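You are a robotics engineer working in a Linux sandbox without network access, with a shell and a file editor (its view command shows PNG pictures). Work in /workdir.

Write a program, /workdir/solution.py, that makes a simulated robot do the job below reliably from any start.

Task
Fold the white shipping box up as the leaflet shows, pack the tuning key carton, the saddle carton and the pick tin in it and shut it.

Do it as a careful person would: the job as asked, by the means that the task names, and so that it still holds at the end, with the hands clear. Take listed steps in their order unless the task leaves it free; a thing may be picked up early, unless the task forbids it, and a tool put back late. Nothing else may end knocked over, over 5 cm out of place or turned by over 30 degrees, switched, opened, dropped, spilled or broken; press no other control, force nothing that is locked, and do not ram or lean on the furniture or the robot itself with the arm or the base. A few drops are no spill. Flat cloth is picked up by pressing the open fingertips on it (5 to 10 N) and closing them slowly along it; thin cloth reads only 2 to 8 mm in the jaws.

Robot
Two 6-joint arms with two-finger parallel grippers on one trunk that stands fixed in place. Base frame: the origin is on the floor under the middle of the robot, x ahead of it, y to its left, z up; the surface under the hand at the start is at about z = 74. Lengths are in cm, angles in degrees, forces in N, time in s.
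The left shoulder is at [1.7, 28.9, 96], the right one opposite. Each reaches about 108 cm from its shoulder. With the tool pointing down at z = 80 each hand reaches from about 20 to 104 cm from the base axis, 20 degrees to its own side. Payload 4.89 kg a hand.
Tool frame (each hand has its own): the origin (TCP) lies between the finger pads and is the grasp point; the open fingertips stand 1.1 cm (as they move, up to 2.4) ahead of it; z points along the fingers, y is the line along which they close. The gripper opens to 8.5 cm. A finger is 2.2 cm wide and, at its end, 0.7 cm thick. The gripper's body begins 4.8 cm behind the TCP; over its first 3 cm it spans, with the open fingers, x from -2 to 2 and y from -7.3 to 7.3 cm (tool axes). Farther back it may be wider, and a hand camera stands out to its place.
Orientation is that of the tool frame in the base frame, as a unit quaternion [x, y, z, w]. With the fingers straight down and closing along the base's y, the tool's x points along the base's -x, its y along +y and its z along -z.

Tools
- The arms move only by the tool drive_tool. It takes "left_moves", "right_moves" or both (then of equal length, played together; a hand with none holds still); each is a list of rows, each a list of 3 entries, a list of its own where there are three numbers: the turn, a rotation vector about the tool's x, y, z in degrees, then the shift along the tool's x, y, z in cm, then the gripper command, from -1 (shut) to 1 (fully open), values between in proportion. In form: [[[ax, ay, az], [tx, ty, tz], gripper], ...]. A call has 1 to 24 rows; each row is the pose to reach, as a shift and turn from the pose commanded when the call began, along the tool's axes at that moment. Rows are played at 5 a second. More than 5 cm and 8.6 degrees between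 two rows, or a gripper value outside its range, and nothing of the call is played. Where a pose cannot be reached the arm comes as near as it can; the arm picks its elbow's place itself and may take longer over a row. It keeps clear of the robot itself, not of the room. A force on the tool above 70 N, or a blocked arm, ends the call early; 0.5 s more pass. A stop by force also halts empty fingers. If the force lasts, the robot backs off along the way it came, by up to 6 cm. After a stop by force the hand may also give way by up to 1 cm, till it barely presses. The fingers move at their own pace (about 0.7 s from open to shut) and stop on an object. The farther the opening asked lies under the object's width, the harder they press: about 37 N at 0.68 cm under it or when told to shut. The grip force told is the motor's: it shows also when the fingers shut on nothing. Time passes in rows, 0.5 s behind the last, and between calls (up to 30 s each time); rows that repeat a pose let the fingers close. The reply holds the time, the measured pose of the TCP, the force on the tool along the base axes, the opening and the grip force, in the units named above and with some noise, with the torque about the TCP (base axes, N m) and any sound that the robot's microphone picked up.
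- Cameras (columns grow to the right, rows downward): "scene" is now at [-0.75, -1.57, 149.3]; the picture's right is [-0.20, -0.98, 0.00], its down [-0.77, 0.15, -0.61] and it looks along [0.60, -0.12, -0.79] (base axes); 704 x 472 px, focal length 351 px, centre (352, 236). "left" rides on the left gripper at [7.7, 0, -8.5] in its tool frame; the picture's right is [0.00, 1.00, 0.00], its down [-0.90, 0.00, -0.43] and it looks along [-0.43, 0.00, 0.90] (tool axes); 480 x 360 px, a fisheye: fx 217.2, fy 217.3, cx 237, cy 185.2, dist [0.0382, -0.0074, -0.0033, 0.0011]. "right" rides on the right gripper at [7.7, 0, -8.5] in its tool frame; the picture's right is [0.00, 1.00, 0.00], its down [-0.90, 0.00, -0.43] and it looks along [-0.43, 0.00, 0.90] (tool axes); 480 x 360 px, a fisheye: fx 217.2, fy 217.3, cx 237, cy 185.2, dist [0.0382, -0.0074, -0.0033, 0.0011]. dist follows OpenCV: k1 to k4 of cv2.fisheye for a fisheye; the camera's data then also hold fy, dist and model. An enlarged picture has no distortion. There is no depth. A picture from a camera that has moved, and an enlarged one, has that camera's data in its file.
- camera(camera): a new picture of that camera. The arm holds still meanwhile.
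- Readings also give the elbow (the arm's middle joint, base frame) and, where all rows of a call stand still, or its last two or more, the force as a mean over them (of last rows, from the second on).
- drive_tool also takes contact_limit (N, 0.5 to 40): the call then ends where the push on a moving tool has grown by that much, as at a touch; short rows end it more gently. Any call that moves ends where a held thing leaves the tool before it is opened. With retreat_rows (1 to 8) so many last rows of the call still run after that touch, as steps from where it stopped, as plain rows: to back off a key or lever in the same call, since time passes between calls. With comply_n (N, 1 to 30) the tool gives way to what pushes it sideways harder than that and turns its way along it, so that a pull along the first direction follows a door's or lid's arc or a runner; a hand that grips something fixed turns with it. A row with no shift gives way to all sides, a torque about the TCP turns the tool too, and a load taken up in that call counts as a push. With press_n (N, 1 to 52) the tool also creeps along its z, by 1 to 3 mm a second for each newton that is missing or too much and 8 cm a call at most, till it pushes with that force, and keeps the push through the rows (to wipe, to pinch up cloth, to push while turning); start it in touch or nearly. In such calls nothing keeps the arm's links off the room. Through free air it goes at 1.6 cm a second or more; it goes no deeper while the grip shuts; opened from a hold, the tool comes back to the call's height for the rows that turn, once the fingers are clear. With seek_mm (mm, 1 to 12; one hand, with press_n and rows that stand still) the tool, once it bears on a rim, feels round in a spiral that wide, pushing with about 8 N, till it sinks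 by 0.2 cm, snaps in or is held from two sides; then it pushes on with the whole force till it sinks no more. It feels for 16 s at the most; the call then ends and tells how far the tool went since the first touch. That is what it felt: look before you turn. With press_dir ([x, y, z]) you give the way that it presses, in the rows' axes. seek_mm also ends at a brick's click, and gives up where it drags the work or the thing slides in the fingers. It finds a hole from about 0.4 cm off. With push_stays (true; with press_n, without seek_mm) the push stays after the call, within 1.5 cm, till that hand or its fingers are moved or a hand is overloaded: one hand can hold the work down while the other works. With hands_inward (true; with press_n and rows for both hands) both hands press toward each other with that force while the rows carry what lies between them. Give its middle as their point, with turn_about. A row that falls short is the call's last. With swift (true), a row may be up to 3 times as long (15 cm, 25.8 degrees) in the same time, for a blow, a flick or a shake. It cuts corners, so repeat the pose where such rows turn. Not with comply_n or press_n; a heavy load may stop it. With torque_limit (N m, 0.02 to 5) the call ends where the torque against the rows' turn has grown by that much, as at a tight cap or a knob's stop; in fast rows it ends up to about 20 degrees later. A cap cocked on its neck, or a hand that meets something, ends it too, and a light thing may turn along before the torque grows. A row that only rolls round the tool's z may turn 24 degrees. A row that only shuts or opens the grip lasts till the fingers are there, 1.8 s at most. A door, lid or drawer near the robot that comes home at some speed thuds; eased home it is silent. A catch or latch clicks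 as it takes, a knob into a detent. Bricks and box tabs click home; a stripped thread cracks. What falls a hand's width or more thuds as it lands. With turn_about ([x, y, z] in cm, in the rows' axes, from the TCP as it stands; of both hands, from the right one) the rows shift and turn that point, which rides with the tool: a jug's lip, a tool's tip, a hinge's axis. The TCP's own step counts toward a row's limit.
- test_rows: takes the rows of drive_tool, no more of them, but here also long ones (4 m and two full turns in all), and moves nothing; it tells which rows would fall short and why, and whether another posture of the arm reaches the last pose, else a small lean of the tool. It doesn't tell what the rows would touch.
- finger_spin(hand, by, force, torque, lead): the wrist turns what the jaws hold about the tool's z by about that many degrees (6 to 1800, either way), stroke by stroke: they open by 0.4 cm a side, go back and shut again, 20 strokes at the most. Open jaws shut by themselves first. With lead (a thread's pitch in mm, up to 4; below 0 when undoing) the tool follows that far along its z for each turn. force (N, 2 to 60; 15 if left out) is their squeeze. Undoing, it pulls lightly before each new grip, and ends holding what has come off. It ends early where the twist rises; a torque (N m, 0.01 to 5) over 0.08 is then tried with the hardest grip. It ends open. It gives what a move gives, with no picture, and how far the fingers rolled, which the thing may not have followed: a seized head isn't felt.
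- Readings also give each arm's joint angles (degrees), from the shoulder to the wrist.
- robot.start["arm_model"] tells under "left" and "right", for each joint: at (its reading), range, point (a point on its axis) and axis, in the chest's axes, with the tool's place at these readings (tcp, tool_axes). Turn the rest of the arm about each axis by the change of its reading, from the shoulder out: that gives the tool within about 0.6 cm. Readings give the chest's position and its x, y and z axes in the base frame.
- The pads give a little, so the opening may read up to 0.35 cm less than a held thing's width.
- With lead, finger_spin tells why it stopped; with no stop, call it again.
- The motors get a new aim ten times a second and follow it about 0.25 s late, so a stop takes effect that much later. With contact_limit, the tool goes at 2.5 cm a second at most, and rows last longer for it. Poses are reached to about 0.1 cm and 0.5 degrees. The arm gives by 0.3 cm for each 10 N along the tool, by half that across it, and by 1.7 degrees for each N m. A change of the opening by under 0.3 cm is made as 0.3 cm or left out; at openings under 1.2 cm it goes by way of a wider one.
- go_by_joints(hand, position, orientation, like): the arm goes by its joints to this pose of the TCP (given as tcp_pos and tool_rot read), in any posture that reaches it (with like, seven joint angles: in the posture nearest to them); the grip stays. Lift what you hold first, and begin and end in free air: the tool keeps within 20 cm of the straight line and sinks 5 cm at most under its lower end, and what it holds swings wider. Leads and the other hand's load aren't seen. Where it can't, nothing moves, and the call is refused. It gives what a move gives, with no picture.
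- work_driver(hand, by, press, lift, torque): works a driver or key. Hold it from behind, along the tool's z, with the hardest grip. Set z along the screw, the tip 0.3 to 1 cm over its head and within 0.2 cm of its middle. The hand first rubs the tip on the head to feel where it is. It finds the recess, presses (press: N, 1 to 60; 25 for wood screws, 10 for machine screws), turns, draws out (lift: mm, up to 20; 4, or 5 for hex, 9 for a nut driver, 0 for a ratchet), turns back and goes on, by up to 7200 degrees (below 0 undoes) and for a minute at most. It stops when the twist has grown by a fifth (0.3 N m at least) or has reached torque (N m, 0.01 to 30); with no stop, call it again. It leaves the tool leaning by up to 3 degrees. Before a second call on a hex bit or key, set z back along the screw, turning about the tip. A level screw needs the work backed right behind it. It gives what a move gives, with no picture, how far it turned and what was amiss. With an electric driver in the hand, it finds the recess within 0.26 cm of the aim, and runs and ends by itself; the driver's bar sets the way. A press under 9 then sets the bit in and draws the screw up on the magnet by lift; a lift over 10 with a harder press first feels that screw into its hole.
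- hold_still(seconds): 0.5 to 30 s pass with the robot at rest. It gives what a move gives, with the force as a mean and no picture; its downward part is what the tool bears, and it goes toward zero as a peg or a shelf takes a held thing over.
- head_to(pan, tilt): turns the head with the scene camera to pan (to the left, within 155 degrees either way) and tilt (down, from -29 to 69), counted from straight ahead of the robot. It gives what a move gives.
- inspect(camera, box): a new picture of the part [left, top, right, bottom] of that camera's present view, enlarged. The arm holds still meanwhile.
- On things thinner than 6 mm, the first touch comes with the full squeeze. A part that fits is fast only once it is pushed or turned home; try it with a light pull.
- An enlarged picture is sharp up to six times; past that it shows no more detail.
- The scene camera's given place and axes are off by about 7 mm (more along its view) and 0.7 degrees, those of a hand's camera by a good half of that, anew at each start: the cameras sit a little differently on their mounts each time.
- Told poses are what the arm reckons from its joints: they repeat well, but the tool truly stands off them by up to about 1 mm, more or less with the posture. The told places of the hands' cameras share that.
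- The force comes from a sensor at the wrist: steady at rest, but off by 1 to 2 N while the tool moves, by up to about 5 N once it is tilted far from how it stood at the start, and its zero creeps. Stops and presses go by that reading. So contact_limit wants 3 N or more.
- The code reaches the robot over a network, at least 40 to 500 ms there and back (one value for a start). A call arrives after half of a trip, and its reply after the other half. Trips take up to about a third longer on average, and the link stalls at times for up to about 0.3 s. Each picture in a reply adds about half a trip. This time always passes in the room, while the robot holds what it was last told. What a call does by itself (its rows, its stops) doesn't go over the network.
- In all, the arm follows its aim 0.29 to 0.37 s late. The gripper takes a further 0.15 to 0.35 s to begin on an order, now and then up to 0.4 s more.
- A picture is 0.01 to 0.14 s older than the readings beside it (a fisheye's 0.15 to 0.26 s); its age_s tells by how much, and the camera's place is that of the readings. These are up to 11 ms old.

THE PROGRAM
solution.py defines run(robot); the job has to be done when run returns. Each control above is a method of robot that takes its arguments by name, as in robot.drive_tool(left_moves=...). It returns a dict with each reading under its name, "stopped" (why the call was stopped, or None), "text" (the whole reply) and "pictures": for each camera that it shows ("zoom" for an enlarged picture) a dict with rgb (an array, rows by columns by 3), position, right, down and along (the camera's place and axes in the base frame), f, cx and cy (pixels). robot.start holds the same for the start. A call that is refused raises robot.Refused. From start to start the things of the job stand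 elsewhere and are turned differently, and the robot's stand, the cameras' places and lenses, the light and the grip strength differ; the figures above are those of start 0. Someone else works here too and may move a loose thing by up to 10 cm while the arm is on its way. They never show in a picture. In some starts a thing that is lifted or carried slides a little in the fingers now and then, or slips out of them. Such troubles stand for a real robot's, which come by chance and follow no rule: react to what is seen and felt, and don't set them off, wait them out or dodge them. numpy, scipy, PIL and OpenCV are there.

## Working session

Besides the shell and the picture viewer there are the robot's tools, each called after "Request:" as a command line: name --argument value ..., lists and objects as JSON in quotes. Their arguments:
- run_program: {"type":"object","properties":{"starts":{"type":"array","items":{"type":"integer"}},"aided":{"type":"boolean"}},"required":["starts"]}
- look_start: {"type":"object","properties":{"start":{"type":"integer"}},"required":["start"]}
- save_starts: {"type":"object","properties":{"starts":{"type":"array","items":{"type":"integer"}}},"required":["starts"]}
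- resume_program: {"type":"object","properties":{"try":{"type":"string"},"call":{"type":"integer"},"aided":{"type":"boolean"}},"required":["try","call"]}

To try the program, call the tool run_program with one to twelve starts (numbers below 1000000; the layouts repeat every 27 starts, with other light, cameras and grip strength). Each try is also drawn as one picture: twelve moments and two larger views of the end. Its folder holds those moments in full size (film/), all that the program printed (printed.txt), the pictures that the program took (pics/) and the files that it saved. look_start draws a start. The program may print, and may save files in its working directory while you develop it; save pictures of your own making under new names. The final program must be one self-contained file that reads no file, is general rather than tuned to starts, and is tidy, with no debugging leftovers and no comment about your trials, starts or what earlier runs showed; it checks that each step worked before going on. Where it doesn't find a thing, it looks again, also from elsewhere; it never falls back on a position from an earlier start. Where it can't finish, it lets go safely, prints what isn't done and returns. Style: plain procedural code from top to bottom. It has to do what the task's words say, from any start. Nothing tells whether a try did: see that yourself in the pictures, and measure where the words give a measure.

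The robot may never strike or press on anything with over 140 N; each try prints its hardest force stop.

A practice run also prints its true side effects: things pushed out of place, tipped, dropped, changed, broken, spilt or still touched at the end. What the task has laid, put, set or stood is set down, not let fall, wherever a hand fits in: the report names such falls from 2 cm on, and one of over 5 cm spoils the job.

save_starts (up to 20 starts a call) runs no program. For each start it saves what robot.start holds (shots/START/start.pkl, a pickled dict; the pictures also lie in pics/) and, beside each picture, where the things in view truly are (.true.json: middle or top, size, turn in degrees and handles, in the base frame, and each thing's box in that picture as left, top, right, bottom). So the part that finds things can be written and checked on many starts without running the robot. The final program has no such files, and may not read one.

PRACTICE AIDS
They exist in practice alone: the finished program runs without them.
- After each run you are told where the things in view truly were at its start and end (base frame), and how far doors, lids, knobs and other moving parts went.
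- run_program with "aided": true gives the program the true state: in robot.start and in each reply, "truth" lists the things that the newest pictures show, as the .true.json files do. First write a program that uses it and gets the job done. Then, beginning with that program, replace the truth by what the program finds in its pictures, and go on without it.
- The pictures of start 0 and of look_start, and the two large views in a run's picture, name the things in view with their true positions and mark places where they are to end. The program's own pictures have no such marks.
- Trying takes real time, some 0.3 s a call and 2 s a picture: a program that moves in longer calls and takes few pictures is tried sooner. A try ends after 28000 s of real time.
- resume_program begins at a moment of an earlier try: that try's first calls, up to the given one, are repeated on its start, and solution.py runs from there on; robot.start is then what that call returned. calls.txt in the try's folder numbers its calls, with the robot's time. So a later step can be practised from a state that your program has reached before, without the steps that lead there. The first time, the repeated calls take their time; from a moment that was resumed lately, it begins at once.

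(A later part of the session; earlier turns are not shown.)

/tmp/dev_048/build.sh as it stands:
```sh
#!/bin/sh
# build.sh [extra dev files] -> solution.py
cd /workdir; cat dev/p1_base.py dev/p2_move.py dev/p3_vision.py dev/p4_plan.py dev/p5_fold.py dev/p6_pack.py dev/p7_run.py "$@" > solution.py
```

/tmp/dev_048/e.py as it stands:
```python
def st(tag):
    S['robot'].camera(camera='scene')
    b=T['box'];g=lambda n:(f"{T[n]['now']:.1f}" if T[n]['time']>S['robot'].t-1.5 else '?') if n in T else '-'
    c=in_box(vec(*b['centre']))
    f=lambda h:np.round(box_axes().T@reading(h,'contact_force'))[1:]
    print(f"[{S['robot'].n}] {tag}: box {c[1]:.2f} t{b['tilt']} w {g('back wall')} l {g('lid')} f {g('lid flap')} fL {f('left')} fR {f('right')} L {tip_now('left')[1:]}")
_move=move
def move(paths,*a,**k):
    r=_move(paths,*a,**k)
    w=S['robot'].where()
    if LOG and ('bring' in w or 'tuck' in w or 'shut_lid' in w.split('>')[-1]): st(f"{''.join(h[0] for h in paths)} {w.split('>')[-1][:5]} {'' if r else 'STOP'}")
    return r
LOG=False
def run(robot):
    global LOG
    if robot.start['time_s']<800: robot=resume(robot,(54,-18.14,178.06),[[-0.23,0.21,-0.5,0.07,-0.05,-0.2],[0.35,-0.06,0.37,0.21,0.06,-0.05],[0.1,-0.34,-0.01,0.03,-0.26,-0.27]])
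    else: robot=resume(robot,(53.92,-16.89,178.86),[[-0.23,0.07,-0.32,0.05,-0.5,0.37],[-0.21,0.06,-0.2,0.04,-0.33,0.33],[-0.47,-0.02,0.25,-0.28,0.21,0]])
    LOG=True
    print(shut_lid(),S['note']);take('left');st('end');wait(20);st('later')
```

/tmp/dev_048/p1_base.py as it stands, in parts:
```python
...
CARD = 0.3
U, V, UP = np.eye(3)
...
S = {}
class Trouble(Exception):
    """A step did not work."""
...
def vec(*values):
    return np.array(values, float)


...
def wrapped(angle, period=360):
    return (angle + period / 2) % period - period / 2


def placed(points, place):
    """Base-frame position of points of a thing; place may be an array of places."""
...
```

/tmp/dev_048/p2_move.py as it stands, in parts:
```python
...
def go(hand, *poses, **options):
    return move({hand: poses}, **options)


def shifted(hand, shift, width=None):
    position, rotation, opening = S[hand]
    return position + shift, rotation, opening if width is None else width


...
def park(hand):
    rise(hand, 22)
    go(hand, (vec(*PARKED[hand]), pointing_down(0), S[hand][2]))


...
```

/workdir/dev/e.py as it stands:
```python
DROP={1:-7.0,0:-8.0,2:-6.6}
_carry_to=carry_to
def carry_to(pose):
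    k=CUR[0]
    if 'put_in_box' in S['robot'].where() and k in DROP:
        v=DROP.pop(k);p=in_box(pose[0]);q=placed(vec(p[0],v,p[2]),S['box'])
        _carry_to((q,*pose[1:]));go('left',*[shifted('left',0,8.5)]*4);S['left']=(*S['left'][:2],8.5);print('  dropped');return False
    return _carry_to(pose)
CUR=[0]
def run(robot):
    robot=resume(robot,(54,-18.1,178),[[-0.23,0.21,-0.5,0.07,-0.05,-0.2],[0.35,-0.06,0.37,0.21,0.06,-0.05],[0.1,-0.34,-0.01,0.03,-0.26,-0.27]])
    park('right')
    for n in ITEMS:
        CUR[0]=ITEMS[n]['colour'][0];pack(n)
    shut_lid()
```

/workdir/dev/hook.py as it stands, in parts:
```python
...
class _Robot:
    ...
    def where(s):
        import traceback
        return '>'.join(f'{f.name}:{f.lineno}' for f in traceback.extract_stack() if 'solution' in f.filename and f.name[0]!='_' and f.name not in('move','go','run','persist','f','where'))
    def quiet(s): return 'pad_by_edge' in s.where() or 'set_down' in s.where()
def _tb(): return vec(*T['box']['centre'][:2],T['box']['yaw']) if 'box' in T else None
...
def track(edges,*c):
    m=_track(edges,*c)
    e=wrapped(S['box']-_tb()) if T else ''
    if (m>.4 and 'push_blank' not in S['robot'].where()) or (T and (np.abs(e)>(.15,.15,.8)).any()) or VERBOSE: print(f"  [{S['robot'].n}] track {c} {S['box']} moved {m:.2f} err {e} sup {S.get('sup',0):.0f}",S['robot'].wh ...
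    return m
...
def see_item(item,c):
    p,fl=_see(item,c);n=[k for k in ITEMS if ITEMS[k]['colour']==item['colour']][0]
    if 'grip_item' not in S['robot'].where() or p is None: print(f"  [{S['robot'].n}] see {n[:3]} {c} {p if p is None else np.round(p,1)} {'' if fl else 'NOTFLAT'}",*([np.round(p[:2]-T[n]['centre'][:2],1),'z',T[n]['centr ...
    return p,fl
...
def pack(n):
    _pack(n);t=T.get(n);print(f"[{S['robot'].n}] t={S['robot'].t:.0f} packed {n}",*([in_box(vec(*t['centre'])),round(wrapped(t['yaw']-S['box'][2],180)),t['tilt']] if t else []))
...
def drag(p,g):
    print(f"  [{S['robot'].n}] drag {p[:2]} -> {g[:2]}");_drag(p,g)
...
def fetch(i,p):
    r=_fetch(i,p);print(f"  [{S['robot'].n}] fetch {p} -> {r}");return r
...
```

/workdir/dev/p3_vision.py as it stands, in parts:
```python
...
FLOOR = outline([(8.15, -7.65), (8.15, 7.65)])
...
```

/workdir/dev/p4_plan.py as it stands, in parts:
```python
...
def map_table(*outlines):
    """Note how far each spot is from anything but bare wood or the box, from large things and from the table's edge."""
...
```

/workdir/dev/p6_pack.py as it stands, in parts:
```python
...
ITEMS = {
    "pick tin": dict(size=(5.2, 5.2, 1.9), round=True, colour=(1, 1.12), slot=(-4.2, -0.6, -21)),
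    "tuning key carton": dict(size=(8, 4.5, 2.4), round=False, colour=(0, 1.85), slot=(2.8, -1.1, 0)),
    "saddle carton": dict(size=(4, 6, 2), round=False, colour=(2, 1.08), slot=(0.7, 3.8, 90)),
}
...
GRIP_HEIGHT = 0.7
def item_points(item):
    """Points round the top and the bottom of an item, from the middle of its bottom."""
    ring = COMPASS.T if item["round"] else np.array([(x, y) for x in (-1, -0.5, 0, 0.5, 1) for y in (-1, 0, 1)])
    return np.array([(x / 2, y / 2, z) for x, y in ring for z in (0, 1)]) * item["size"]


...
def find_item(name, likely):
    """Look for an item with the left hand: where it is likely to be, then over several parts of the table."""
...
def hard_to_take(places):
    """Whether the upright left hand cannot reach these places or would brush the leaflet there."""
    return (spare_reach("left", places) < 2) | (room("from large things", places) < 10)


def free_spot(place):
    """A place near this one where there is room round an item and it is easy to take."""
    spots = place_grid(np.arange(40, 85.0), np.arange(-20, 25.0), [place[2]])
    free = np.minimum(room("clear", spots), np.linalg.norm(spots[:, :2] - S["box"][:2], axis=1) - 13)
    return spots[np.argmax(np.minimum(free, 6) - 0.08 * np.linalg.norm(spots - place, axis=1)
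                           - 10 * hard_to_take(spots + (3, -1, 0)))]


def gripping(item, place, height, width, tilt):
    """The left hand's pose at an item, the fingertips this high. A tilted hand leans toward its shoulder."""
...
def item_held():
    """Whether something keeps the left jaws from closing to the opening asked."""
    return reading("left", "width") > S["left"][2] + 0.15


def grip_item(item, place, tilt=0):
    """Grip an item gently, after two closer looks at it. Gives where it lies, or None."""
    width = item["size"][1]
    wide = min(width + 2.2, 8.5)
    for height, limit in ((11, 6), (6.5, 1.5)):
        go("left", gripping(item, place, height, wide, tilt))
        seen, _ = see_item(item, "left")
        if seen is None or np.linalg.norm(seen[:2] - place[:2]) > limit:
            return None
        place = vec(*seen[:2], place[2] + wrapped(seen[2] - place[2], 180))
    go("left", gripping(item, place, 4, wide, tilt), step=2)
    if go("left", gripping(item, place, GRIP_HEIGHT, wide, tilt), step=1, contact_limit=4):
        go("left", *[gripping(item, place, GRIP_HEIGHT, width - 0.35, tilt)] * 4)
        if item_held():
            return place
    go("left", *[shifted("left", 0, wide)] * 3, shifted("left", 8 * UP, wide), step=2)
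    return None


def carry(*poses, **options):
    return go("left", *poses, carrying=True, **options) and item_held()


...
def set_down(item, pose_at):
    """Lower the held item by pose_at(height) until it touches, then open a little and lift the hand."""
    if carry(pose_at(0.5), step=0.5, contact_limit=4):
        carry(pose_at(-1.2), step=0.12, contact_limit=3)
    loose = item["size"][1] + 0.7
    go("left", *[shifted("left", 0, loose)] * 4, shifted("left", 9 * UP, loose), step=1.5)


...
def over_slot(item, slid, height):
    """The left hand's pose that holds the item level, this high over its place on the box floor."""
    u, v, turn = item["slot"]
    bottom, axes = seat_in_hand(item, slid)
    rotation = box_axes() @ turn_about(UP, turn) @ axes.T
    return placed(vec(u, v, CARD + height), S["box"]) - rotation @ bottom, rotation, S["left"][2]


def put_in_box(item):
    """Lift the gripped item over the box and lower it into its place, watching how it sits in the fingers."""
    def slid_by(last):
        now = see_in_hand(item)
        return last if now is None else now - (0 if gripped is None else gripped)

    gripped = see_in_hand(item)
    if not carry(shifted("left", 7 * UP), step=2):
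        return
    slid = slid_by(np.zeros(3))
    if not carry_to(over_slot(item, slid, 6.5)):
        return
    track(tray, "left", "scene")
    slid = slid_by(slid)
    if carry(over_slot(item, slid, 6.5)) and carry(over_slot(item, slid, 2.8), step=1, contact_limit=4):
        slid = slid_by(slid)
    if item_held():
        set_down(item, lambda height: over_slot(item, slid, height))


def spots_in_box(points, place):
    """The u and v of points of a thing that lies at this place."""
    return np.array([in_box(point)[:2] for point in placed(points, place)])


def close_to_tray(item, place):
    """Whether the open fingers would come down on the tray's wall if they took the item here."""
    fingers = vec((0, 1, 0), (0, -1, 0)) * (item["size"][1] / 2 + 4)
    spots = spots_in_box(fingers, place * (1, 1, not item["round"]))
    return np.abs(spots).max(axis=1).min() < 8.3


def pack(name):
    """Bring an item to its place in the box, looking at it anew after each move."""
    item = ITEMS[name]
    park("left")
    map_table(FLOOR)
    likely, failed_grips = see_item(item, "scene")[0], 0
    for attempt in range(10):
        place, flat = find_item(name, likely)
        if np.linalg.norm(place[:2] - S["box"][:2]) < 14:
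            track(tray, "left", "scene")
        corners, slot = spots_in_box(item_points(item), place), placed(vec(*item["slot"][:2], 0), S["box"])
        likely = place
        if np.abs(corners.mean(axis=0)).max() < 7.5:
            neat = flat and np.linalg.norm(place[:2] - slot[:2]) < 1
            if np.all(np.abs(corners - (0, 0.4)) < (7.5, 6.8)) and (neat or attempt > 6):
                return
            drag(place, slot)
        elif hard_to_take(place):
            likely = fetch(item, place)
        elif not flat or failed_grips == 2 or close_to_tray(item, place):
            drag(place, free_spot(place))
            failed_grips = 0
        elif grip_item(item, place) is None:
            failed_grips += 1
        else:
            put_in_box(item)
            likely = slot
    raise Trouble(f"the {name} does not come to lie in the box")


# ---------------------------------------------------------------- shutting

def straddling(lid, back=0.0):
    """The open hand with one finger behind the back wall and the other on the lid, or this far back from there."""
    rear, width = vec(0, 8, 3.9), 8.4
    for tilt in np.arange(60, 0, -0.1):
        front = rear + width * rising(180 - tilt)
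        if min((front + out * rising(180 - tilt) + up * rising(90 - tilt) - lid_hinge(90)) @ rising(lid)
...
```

View /tmp/a.png

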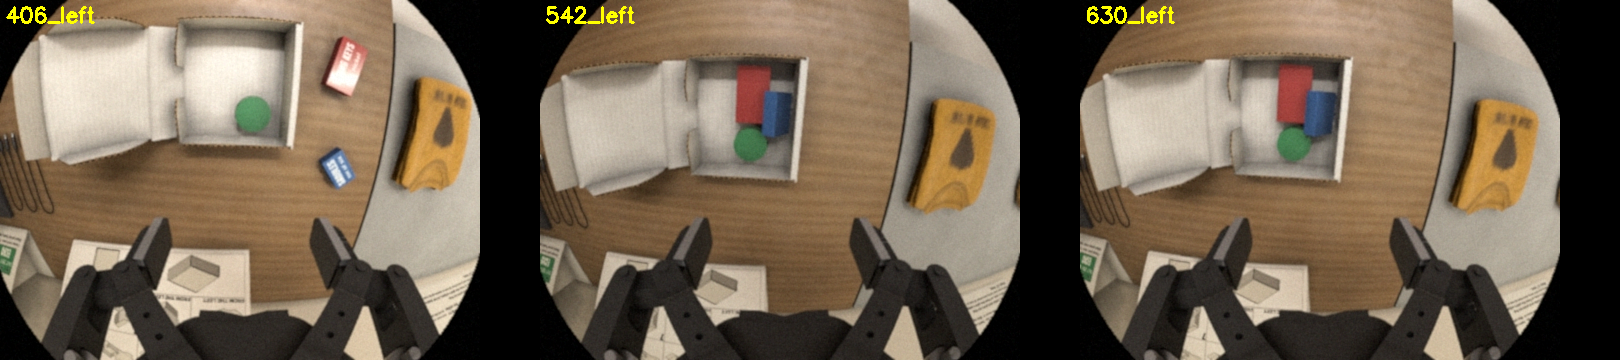

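```bash
cd /workdir; python3 - <<'E'
s=open('dev/p6_pack.py').read()
i=s.index('def grip_item(');j=s.index('def carry(')
s=s[:i]+'''def grip_item(item, place, tilt=0, spare=2.2, height=GRIP_HEIGHT):
    """Grip an item gently, after two closer looks at it. Gives where it lies, or None."""
    width = item["size"][1]
    wide = min(width + spare, 8.5)
    for above, limit in ((11, 6), (6.5, 1.5)):
        go("left", gripping(item, place, above, wide, tilt))
        seen, _ = see_item(item, "left")
        if seen is None or np.linalg.norm(seen[:2] - place[:2]) > limit:
            return None
        place = vec(*seen[:2], place[2] + wrapped(seen[2] - place[2], 180))
    go("left", gripping(item, place, 6.5, wide, tilt))
    if go("left", gripping(item, place, height, wide, tilt), step=1, contact_limit=4):
        go("left", *[gripping(item, place, height, width - 0.35, tilt)] * 4)
        if item_held():
            return place
    go("left", *[shifted("left", 0, wide)] * 3, shifted("left", 8 * UP, wide), step=2)
    return None


'''+s[j:]
s=s.replace('''    """Lower the held item by pose_at(height) until it touches, then open a little and lift the hand."""
    if carry(pose_at(0.5), step=0.5, contact_limit=4):
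        carry(pose_at(-1.2), step=0.12, contact_limit=3)
    loose = item["size"][1] + 0.7
    go("left", *[shifted("left", 0, loose)] * 4, shifted("left", 9 * UP, loose), step=1.5)
''','''    """Lower the item by pose_at(height) until it touches and let it go. Gives whether it was held till then."""
    if carry(pose_at(0.5), step=0.5, contact_limit=4):
        carry(pose_at(-1.2), step=0.12, contact_limit=3)
    held, loose = item_held(), item["size"][1] + 0.7
    go("left", *[shifted("left", 0, loose)] * 4, shifted("left", 9 * UP, loose), step=1.5)
    return held
''')
s=s.replace('''    """Lift the gripped item over the box and lower it into its place, watching how it sits in the fingers."""
''','''    """Take the gripped item to its place, watching how it sits in the fingers. Gives False if it slipped out."""
''')
s=s.replace('''    if not carry(shifted("left", 7 * UP), step=2):
        return
''','''    if not carry(shifted("left", 7 * UP), step=2):
        return False
''').replace('''    if not carry_to(over_slot(item, slid, 6.5)):
        return
''','''    if not carry_to(over_slot(item, slid, 6.5)):
        return False
''').replace('''    if item_held():
        set_down(item, lambda height: over_slot(item, slid, height))
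''','''    return item_held() and set_down(item, lambda height: over_slot(item, slid, height))
''')
i=s.index('def pack(name)');j=s.index('# ---------------------------------------------------------------- shutting')
s=s[:i]+'''def pack(name):
    """Bring an item to its place in the box, looking at it anew after each move."""
    item = ITEMS[name]
    park("left")
    map_table(FLOOR)
    likely, dragged_from, failed_grips, laid_down = see_item(item, "scene")[0], np.zeros(3), 0, False
    for attempt in range(12):
        place, flat = find_item(name, likely)
        if np.linalg.norm(place[:2] - S["box"][:2]) < 14:
            track(tray, "left", "scene")
        corners, slot = spots_in_box(item_points(item), place), placed(vec(*item["slot"][:2], 0), S["box"])
        inside = np.abs(corners.mean(axis=0)).max() < 7.5
        clear_of_walls = np.all(np.abs(corners - (0, 0.4)) < (7.5, 6.8))
        in_place = flat and np.linalg.norm(place[:2] - slot[:2]) < 1
        stuck = np.linalg.norm(place[:2] - dragged_from[:2]) < 0.7
        likely, dragged_from = place, np.zeros(3)
        if clear_of_walls and (in_place and laid_down or attempt > 8):
            return
        if inside and (in_place or stuck):
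            if grip_item(item, place, spare=1.4, height=GRIP_HEIGHT + CARD if in_place else 2.9) is not None:
                likely, laid_down = slot, put_in_box(item)
        elif inside:
            drag(place, slot)
            dragged_from = place
        elif hard_to_take(place):
            likely = fetch(item, place)
        elif not flat or failed_grips == 2 or close_to_tray(item, place):
            drag(place, free_spot(place))
            failed_grips = 0
        elif grip_item(item, place) is None:
            failed_grips += 1
        else:
            likely, laid_down = slot, put_in_box(item)
    raise Trouble(f"the {name} does not come to lie in the box")


'''+s[j:]
open('dev/p6_pack.py','w').write(s)
s=open('dev/hook.py').read()
s=s.replace("or 'set_down' in s.where()","or 'set_down' in s.where() or '>drag' in s.where()")
s=s.replace("(np.abs(e)>(.15,.15,.8))","(np.abs(e)>(.4,.4,1.2))")
open('dev/hook.py','w').write(s)
E
dev/build.sh dev/hook.py dev/e.py
```

```text
(no output)
```

Request:
resume_program --try "044_start8" --call 310 --aided true

```text
start 8: the program ran to its end; ended at 1007 s after 330 calls; force stops 0; side effects: none; picture: runs/050_start8/film.png
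truly, at the start (base frame, cm): white shipping box middle [68.1, -27.9, 74.1], turned 179.0 degrees; tuning key carton middle [50.2, -2.0, 75.2], turned 162.0 degrees; white shipping box inside top [68.1, -28.0, 74.3], turned 179.0 degrees; saddle carton middle [66.7, -1.0, 75.0], turned -142.0 degrees; pick tin middle [91.9, -2.4, 74.9], turned -28.0 degrees; folded yellow t-shirt middle [60.2, 20.5, 77.1], turned -89.0 degrees; white shipping box right back ear middle [57.1, -37.9, 74.1], turned to 0.0 degrees (shut 90.0, open 0.0); white shipping box right side middle [57.3, -27.7, 74.1], turned to -0.0 degrees (shut 90.0, open 0.0); folded yellow t-shirt middle [60.5, 20.9, 75.0], turned -91.0 degrees; white shipping box right lid wing middle [58.0, -48.1, 74.1], turned to 0.0 degrees (shut 90.0, open 0.0); white shipping box back wall middle [67.9, -38.2, 74.1], turned to -0.0 degrees (shut 90.0, open 0.0); white shipping box right front ear middle [57.5, -17.4, 74.1], turned to -0.0 degrees (shut 90.0, open 0.0); white shipping box lid middle [67.7, -48.0, 74.1], turned to 0.0 degrees (shut 90.0, open 0.0); white shipping box front wall middle [68.3, -17.5, 74.1], turned to -0.0 degrees (shut 90.0, open 0.0); white shipping box wall top middle [68.3, -14.6, 74.1], turned to -0.0 degrees (shut 90.0, open 0.0); black power plug middle [59.4, -60.8, 74.6], turned -90.0 degrees
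truly, at the end (base frame, cm): white shipping box lid middle [53.8, -19.1, 79.4], turned to 93.0 degrees (shut 90.0, open 0.0); white shipping box right lid wing middle [46.1, -18.5, 77.3], turned to 88.5 degrees (shut 90.0, open 0.0); white shipping box right side middle [45.7, -18.1, 76.8], turned to 89.9 degrees (shut 90.0, open 0.0); white shipping box wall top middle [54.1, -11.1, 79.5], turned to 85.7 degrees (shut 90.0, open 0.0); white shipping box lid flap middle [54.1, -11.9, 77.1], turned to 86.8 degrees (shut 90.0, open 0.0); white shipping box inner wall middle [54.1, -11.5, 76.9], turned to 93.5 degrees (shut 90.0, open 0.0); white shipping box front wall middle [54.1, -10.8, 76.8], turned to 89.5 degrees (shut 90.0, open 0.0); white shipping box back wall middle [53.5, -26.2, 76.8], turned to 87.6 degrees (shut 90.0, open 0.0); white shipping box left side middle [62.0, -18.7, 76.8], turned to 90.0 degrees (shut 90.0, open 0.0); black power plug middle [59.4, -64.4, 74.6], turned -90.0 degrees; black power plug middle [59.4, -60.8, 74.6], turned -90.0 degrees; black power plug middle [59.4, -67.6, 74.6], turned -90.0 degrees; black power plug middle [59.4, -71.2, 74.6], turned -90.0 degrees; black power plug middle [59.4, -74.4, 74.6], turned -90.0 degrees; black power plug middle [59.4, -78.0, 74.6], turned -90.0 degrees; black power lead middle [69.9, -62.6, 74.3]
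truly, parts that move: white shipping box right back ear turns from 90 (shut) to 0 (open) degrees: 0 at the start, 0 to 90.1 on the way, 89.5 at the end; white shipping box right side turns from 90 (shut) to 0 (open) degrees: -0 at the start, -0 to 89.9 on the way, 89.9 at the end; white shipping box right lid wing turns from 90 (shut) to 0 (open) degrees: 0 at the start, 0 to 89 on the way, 88.5 at the end; white shipping box back wall turns from 90 (shut) to 0 (open) degrees: -0 at the start, -0 to 90.5 on the way, 87.6 at the end; white shipping box right front ear turns from 90 (shut) to 0 (open) degrees: -0 at the start, -0 to 90 on the way, 89.6 at the end; white shipping box lid turns from 90 (shut) to 0 (open) degrees: 0 at the start, 0 to 93 on the way, 93 at the end; white shipping box front wall turns from 90 (shut) to 0 (open) degrees: -0 at the start, -0 to 90.4 on the way, 89.5 at the end; white shipping box wall top turns from 90 (shut) to 0 (open) degrees: -0 at the start, -0 to 85.7 on the way, 85.7 at the end
ft [ 92.   -2.4 -22.3]  [ 0.1 -0. ] z 74.9 t 0
  [23] fetch [ 91.97  -2.43 -22.3 ] -> [81.   2.  11.3]
  [27] see pic left [80.9  2.1  5.3]  [ 0.1 -0.1] z 75.0 t 0
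  dropped
  [47] see pic left [ 57.8 -16.4   5.7]  [ 0.1 -0.1] z 75.2 t 180
  [50] drag [ 57.8  -16.38] -> [ 58.17 -17.59]
  [58] see pic left [ 58.2 -17.4  -5.1]  [ 0.1 -0. ] z 75.2 t 180
  [92] see pic left [  58.1  -17.5 -104.7]  [ 0.1 -0. ] z 75.2 t 180
[95] t=670 packed pick tin [-4.04 -0.67  1.2 ] 22 180
  [99] see tun scene [ 50.5  -2.1 161.4]  [ 0.3 -0.1] z 75.2 t 0
  [102] see tun left [ 50.4  -2.2 162.6]  [ 0.2 -0.2] z 75.2 t 0
  dropped
  [122] see tun left [51.7 -4.9 -0.9]  [0.1 0. ] z 75.2 t 180
  [125] see tun left [51.7 -5.  -0.5]  [ 0.1 -0.1] z 75.2 t 180
  [128] drag [51.72 -4.96] -> [40. -5.]
  [136] see tun left [45.7 -4.9 -0.7]  [ 0. -0.] z 75.2 t 180
  [139] see tun left [45.7 -4.9 -0.4]  [0. 0.] z 75.2 t 180
    [147] stopped in row 6 (left hand): the force on the tool changed by as much as was asked; the c pack:1479>pack:1272>grip_item:1124
  [152] see tun left [45.7 -5.  -0.1]  [ 0.  -0.1] z 75.2 t 180
    [160] stopped in row 6 (left hand): the force on the tool changed by as much as was asked; the c pack:1479>pack:1272>grip_item:1124
  [165] see tun left [45.7 -4.9 -0.8]  [-0. -0.] z 75.2 t 180
  [165] drag [45.7  -4.93] -> [40. -5.]
  [173] see tun left [40.  -5.1 -0.4]  [ 0.1 -0.1] z 75.2 t 180
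  [176] see tun left [40.  -5.  -0.9]  [ 0.1 -0. ] z 75.2 t 180
  [207] see tun left [ 50.9 -17.   -2. ]  [ 0.1 -0.1] z 75.5 t 180
[210] t=814 packed tuning key carton [ 3.17 -1.13  1.5 ] 0 180
  [214] see sad scene [ 66.6  -1.  133.8] NOTFLAT [-0.1 -0. ] z 75.0 t 0
  [217] see sad left [ 66.7  -1.1 127.5]  [ 0.  -0.1] z 75.0 t 0
  dropped
  [237] see sad left [ 54.  -13.4  83. ] NOTFLAT [0.4 0.2] z 76.5 t 122
  [240] see sad left [ 53.8 -13.8  84.7]  [ 0.2 -0.2] z 76.5 t 122
  [243] drag [ 53.82 -13.78] -> [ 53.12 -21.89]
  [251] see sad left [ 53.9 -13.8  85.3]  [ 0.3 -0.2] z 76.5 t 124
  [265] in hand None w=5.95 f=9.1
  [268] in hand None w=5.95 f=8.9
  [274] in hand None w=5.95 f=8.9
  [278] in hand None w=5.95 f=8.9
  [284] see sad left [ 53.3 -23.6  86.6]  [ 0.1 -0.1] z 75.3 t 180
  [287] drag [ 53.33 -23.57] -> [ 53.16 -21.92]
  [295] see sad left [ 53.1 -21.9  87.7]  [0.1 0.1] z 75.3 t 180
[298] t=929 packed saddle carton [0.87 3.86 1.3 ] -1 180
[330] t=1006 shut True (np.float64(0.0), np.float32(0.9)) lid flap=87 lid=93 left lid wing=89 right lid wing=88 back wall=88
```

```bash
cd /workdir; cat dev/build.sh; wc -l dev/p*.py dev/hook.py; ls runs | tail -10
```

```text
#!/bin/sh
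# build.sh [extra dev files] -> solution.py
cd /workdir; cat dev/p1_base.py dev/p2_move.py dev/p3_vision.py dev/p4_plan.py dev/p5_fold.py dev/p6_pack.py dev/p7_run.py "$@" > solution.py
   86 dev/p1_base.py
  155 dev/p2_move.py
  237 dev/p3_vision.py
  168 dev/p4_plan.py
  360 dev/p5_fold.py
  359 dev/p6_pack.py
   57 dev/p7_run.py
   78 dev/hook.py
 1500 total
044_start26
044_start3
044_start6
044_start8
045_start8
046_start8
047_start8
048_start8
049_start8
050_start8
```

```bash
cd /workdir; cat dev/p1_base.py dev/p2_move.py
```

```text
"""Fold the white shipping box, pack the two cartons and the tin, and shut it.

Lengths are in cm and angles in degrees. The box frame has its origin on the
table under the middle of the box floor, with u across the box, v toward the
lid and z up. The place of a thing on the table is (x, y, yaw). A hand pose is
(TCP position, rotation matrix, jaw opening) in the base frame.
"""
import re

import cv2
import numpy as np
from scipy.ndimage import distance_transform_edt, map_coordinates
from scipy.optimize import least_squares
from scipy.spatial.transform import Rotation

TABLE = 74.0
CARD = 0.3
U, V, UP = np.eye(3)
HANDS = ("left", "right")
SHOULDER = {"left": (1.7, 28.9), "right": (1.7, -28.9)}
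REACH_CENTRE = {"left": (0, 44.7), "right": (0, -44.7)}
PARKED = {"left": (45, 42, 100), "right": (42, -64, 100)}

# What is known so far: the last reply, the commanded poses, the cameras'
# corrections, the place of the box and the map of the table.
S = {}


class Trouble(Exception):
    """A step did not work."""


# ---------------------------------------------------------------- geometry

def vec(*values):
    return np.array(values, float)


def sin(angle):
    return np.sin(np.radians(angle))


def cos(angle):
    return np.cos(np.radians(angle))


def turn_about(axis, angle):
    return Rotation.from_rotvec(axis * np.radians(angle)).as_matrix()


def angle_between(first, second):
    return np.degrees(Rotation.from_matrix(first.T @ second).magnitude())


def wrapped(angle, period=360):
    return (angle + period / 2) % period - period / 2


def placed(points, place):
    """Base-frame position of points of a thing; place may be an array of places."""
    place = np.asarray(place, float)
    shape = place.shape[:-1] + (1,) * (points.ndim - 1)
    x, y, yaw = (place[..., i].reshape(shape) for i in range(3))
    u, v, z = np.moveaxis(points, -1, 0)
    return np.stack(np.broadcast_arrays(x + u * cos(yaw) - v * sin(yaw),
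                                        y + u * sin(yaw) + v * cos(yaw), TABLE + z), -1)


def box_axes():
    return turn_about(UP, S["box"][2])


def in_box(point):
    return box_axes().T @ (point - placed(np.zeros(3), S["box"]))


def apart(first, second):
    """How far two places of the box differ, as the mean gap of its two ends."""
    ends = vec((0, -16, 0), (0, 26, 0))
    return np.linalg.norm(placed(ends, first) - placed(ends, second), axis=-1).mean(-1)


def place_grid(xs, ys, yaws):
    return np.stack(np.meshgrid(xs, ys, yaws, indexing="ij"), -1).reshape(-1, 3)


# ---------------------------------------------------------------- moving the hands

FINGERTIP = vec(*[(sx * x, sy * y, z) for x, y, z in ((0.8, 0.3, 0), (1.1, 0.3, -0.3), (0.65, 0.72, -0.6))
                  for sx in (-1, 1) for sy in (-1, 1)])


def reading(hand, name):
    return np.array(S["reply"][f"{hand}_{name}"], float)


def measured(hand):
    return reading(hand, "tcp_pos"), Rotation.from_quat(reading(hand, "tool_rot")).as_matrix()


def resync(hand):
    S[hand] = (*measured(hand), S[hand][2])


def wait(seconds):
    S["reply"] = S["robot"].hold_still(seconds=seconds)


def split_rows(paths, step, turn):
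    """Cut the hands' paths into rows of at most step cm and turn degrees, played together."""
    rows, last = [], {hand: S[hand] for hand in paths}
    for poses in zip(*paths.values()):
        goal = dict(zip(paths, poses))
        count = int(np.ceil(max(max(np.linalg.norm(goal[hand][0] - last[hand][0]) / step,
                                    angle_between(last[hand][1], goal[hand][1]) / turn, 0.5)
                                for hand in paths) - 1e-6))
        for share in np.arange(1, count + 1) / count:
            rows.append({})
            for hand in paths:
                (p0, r0, w0), (p1, r1, w1) = last[hand], goal[hand]
                part = Rotation.from_rotvec(share * Rotation.from_matrix(r0.T @ r1).as_rotvec())
                rows[-1][hand] = (p0 + share * (p1 - p0), r0 @ part.as_matrix(), w0 + share * (w1 - w0))
        last = goal
    return rows


def tool_row(start, pose):
    turn = Rotation.from_matrix(start[1].T @ pose[1]).as_rotvec(degrees=True)
    return [turn.tolist(), (start[1].T @ (pose[0] - start[0])).tolist(),
            float(np.clip(pose[2] / 4.25 - 1, -1, 1))]


def move(paths, step=4.0, turn=8.0, carrying=False, **options):
    """Drive hands through lists of poses. Gives False if a touch or a lost load ended it early."""
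    rows = split_rows(paths, step, turn)
    while rows:
        count = 0
        while count < min(24, len(rows)) and all(angle_between(S[hand][1], pose[1]) < 160
                                                 for hand, pose in rows[count].items()):
            count += 1
        part, rows = rows[:count], rows[count:]
        moves = {f"{hand}_moves": [tool_row(S[hand], row[hand]) for row in part] for hand in paths}
        S["reply"] = S["robot"].drive_tool(**moves, **options)
        S.update(part[-1])
        stopped = S["reply"]["stopped"]
        for hand in paths:
            position, rotation = measured(hand)
            miss = max(np.linalg.norm(position - S[hand][0]), angle_between(rotation, S[hand][1]) / 5)
            loaded = np.linalg.norm(reading(hand, "contact_force")) > 7
            short = f"{hand} hand out of reach" in S["reply"]["text"]
            if stopped or short or "press_n" in options or (miss > 0.3 and not loaded):
                resync(hand)
            if miss > 2.5 and not stopped and "press_n" not in options:
                raise Trouble(f"the {hand} hand cannot get to where it is needed")
        if stopped and "held thing" in stopped and not carrying:
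            row = re.search(r"row (\d+)", stopped)
            rows = part[int(row[1]) - 1 if row else -1:] + rows
            rows = split_rows({hand: [row[hand] for row in rows] for hand in paths}, step, turn)
        elif stopped and ("held thing" in stopped or "contact_limit" in options):
            return False
        elif stopped:
            raise Trouble(stopped)
    return True


def go(hand, *poses, **options):
    return move({hand: poses}, **options)


def shifted(hand, shift, width=None):
    position, rotation, opening = S[hand]
    return position + shift, rotation, opening if width is None else width


def spare_reach(hand, points):
    """How much farther than these points the hand can go while it stands upright near the table."""
    return 97 - np.linalg.norm(points[..., :2] - REACH_CENTRE[hand], axis=-1)


def rise(hand, height):
    """Lift the hand until its TCP is at least this high over the table, drawing it in if it is far out."""
    position = S[hand][0]
    if position[2] < TABLE + height - 0.3:
        inward = (REACH_CENTRE[hand] - position[:2]) * max(0, 6 - spare_reach(hand, position)) / 97
        go(hand, shifted(hand, vec(*inward, TABLE + height - position[2])))


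def pointing_down(yaw):
    """Fingers down; at yaw 0 they close along y and the camera is on the robot's side."""
    return turn_about(UP, yaw) @ np.diag([-1.0, 1, -1])


def park(hand):
    rise(hand, 22)
    go(hand, (vec(*PARKED[hand]), pointing_down(0), S[hand][2]))


def tip_length(width):
    """How far the fingertips stand ahead of the TCP at this opening."""
    return np.sqrt(5.75 ** 2 - (width / 2 - 0.57) ** 2) - 3.3


def tip_reach(rotation, direction):
    """How far the shut fingertips stand out from their middle in this direction."""
    return np.max(FINGERTIP @ rotation.T @ direction)


def lean(toward, angle, camera):
    """Tool axes in the box frame: leaning from upright toward a side, the camera on another."""
    z = -toward * sin(angle) - UP * cos(angle)
    x = camera - z * (camera @ z)
    x = x / np.linalg.norm(x)
    return np.column_stack([x, np.cross(z, x), z])


def at(point, rotation, width=0.0, finger=0):
    """The pose with the fingertips' middle, or the pad of finger +1 or -1, at a box-frame point."""
    rotation = box_axes() @ rotation
    tip = vec(0, finger * width / 2, tip_length(width))
    return placed(vec(*point), S["box"]) - rotation @ tip, rotation, width


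def tip_now(hand, finger=0):
    position, rotation = measured(hand)
    width = S[hand][2]
    return in_box(position + rotation @ vec(0, finger * width / 2, tip_length(width)))


def press(hand, force, direction=-UP, rows=4, **options):
    """Push along a box-frame direction from where the hand is."""
    direction = S[hand][1].T @ box_axes() @ direction
    go(hand, *[S[hand]] * rows, press_n=force, press_dir=direction.tolist(), **options)


def lift_off(hand, height):
    """End a push by lifting the hand."""
    resync(hand)
    go(hand, *[shifted(hand, height * UP)] * 2, step=2)
    resync(hand)
```

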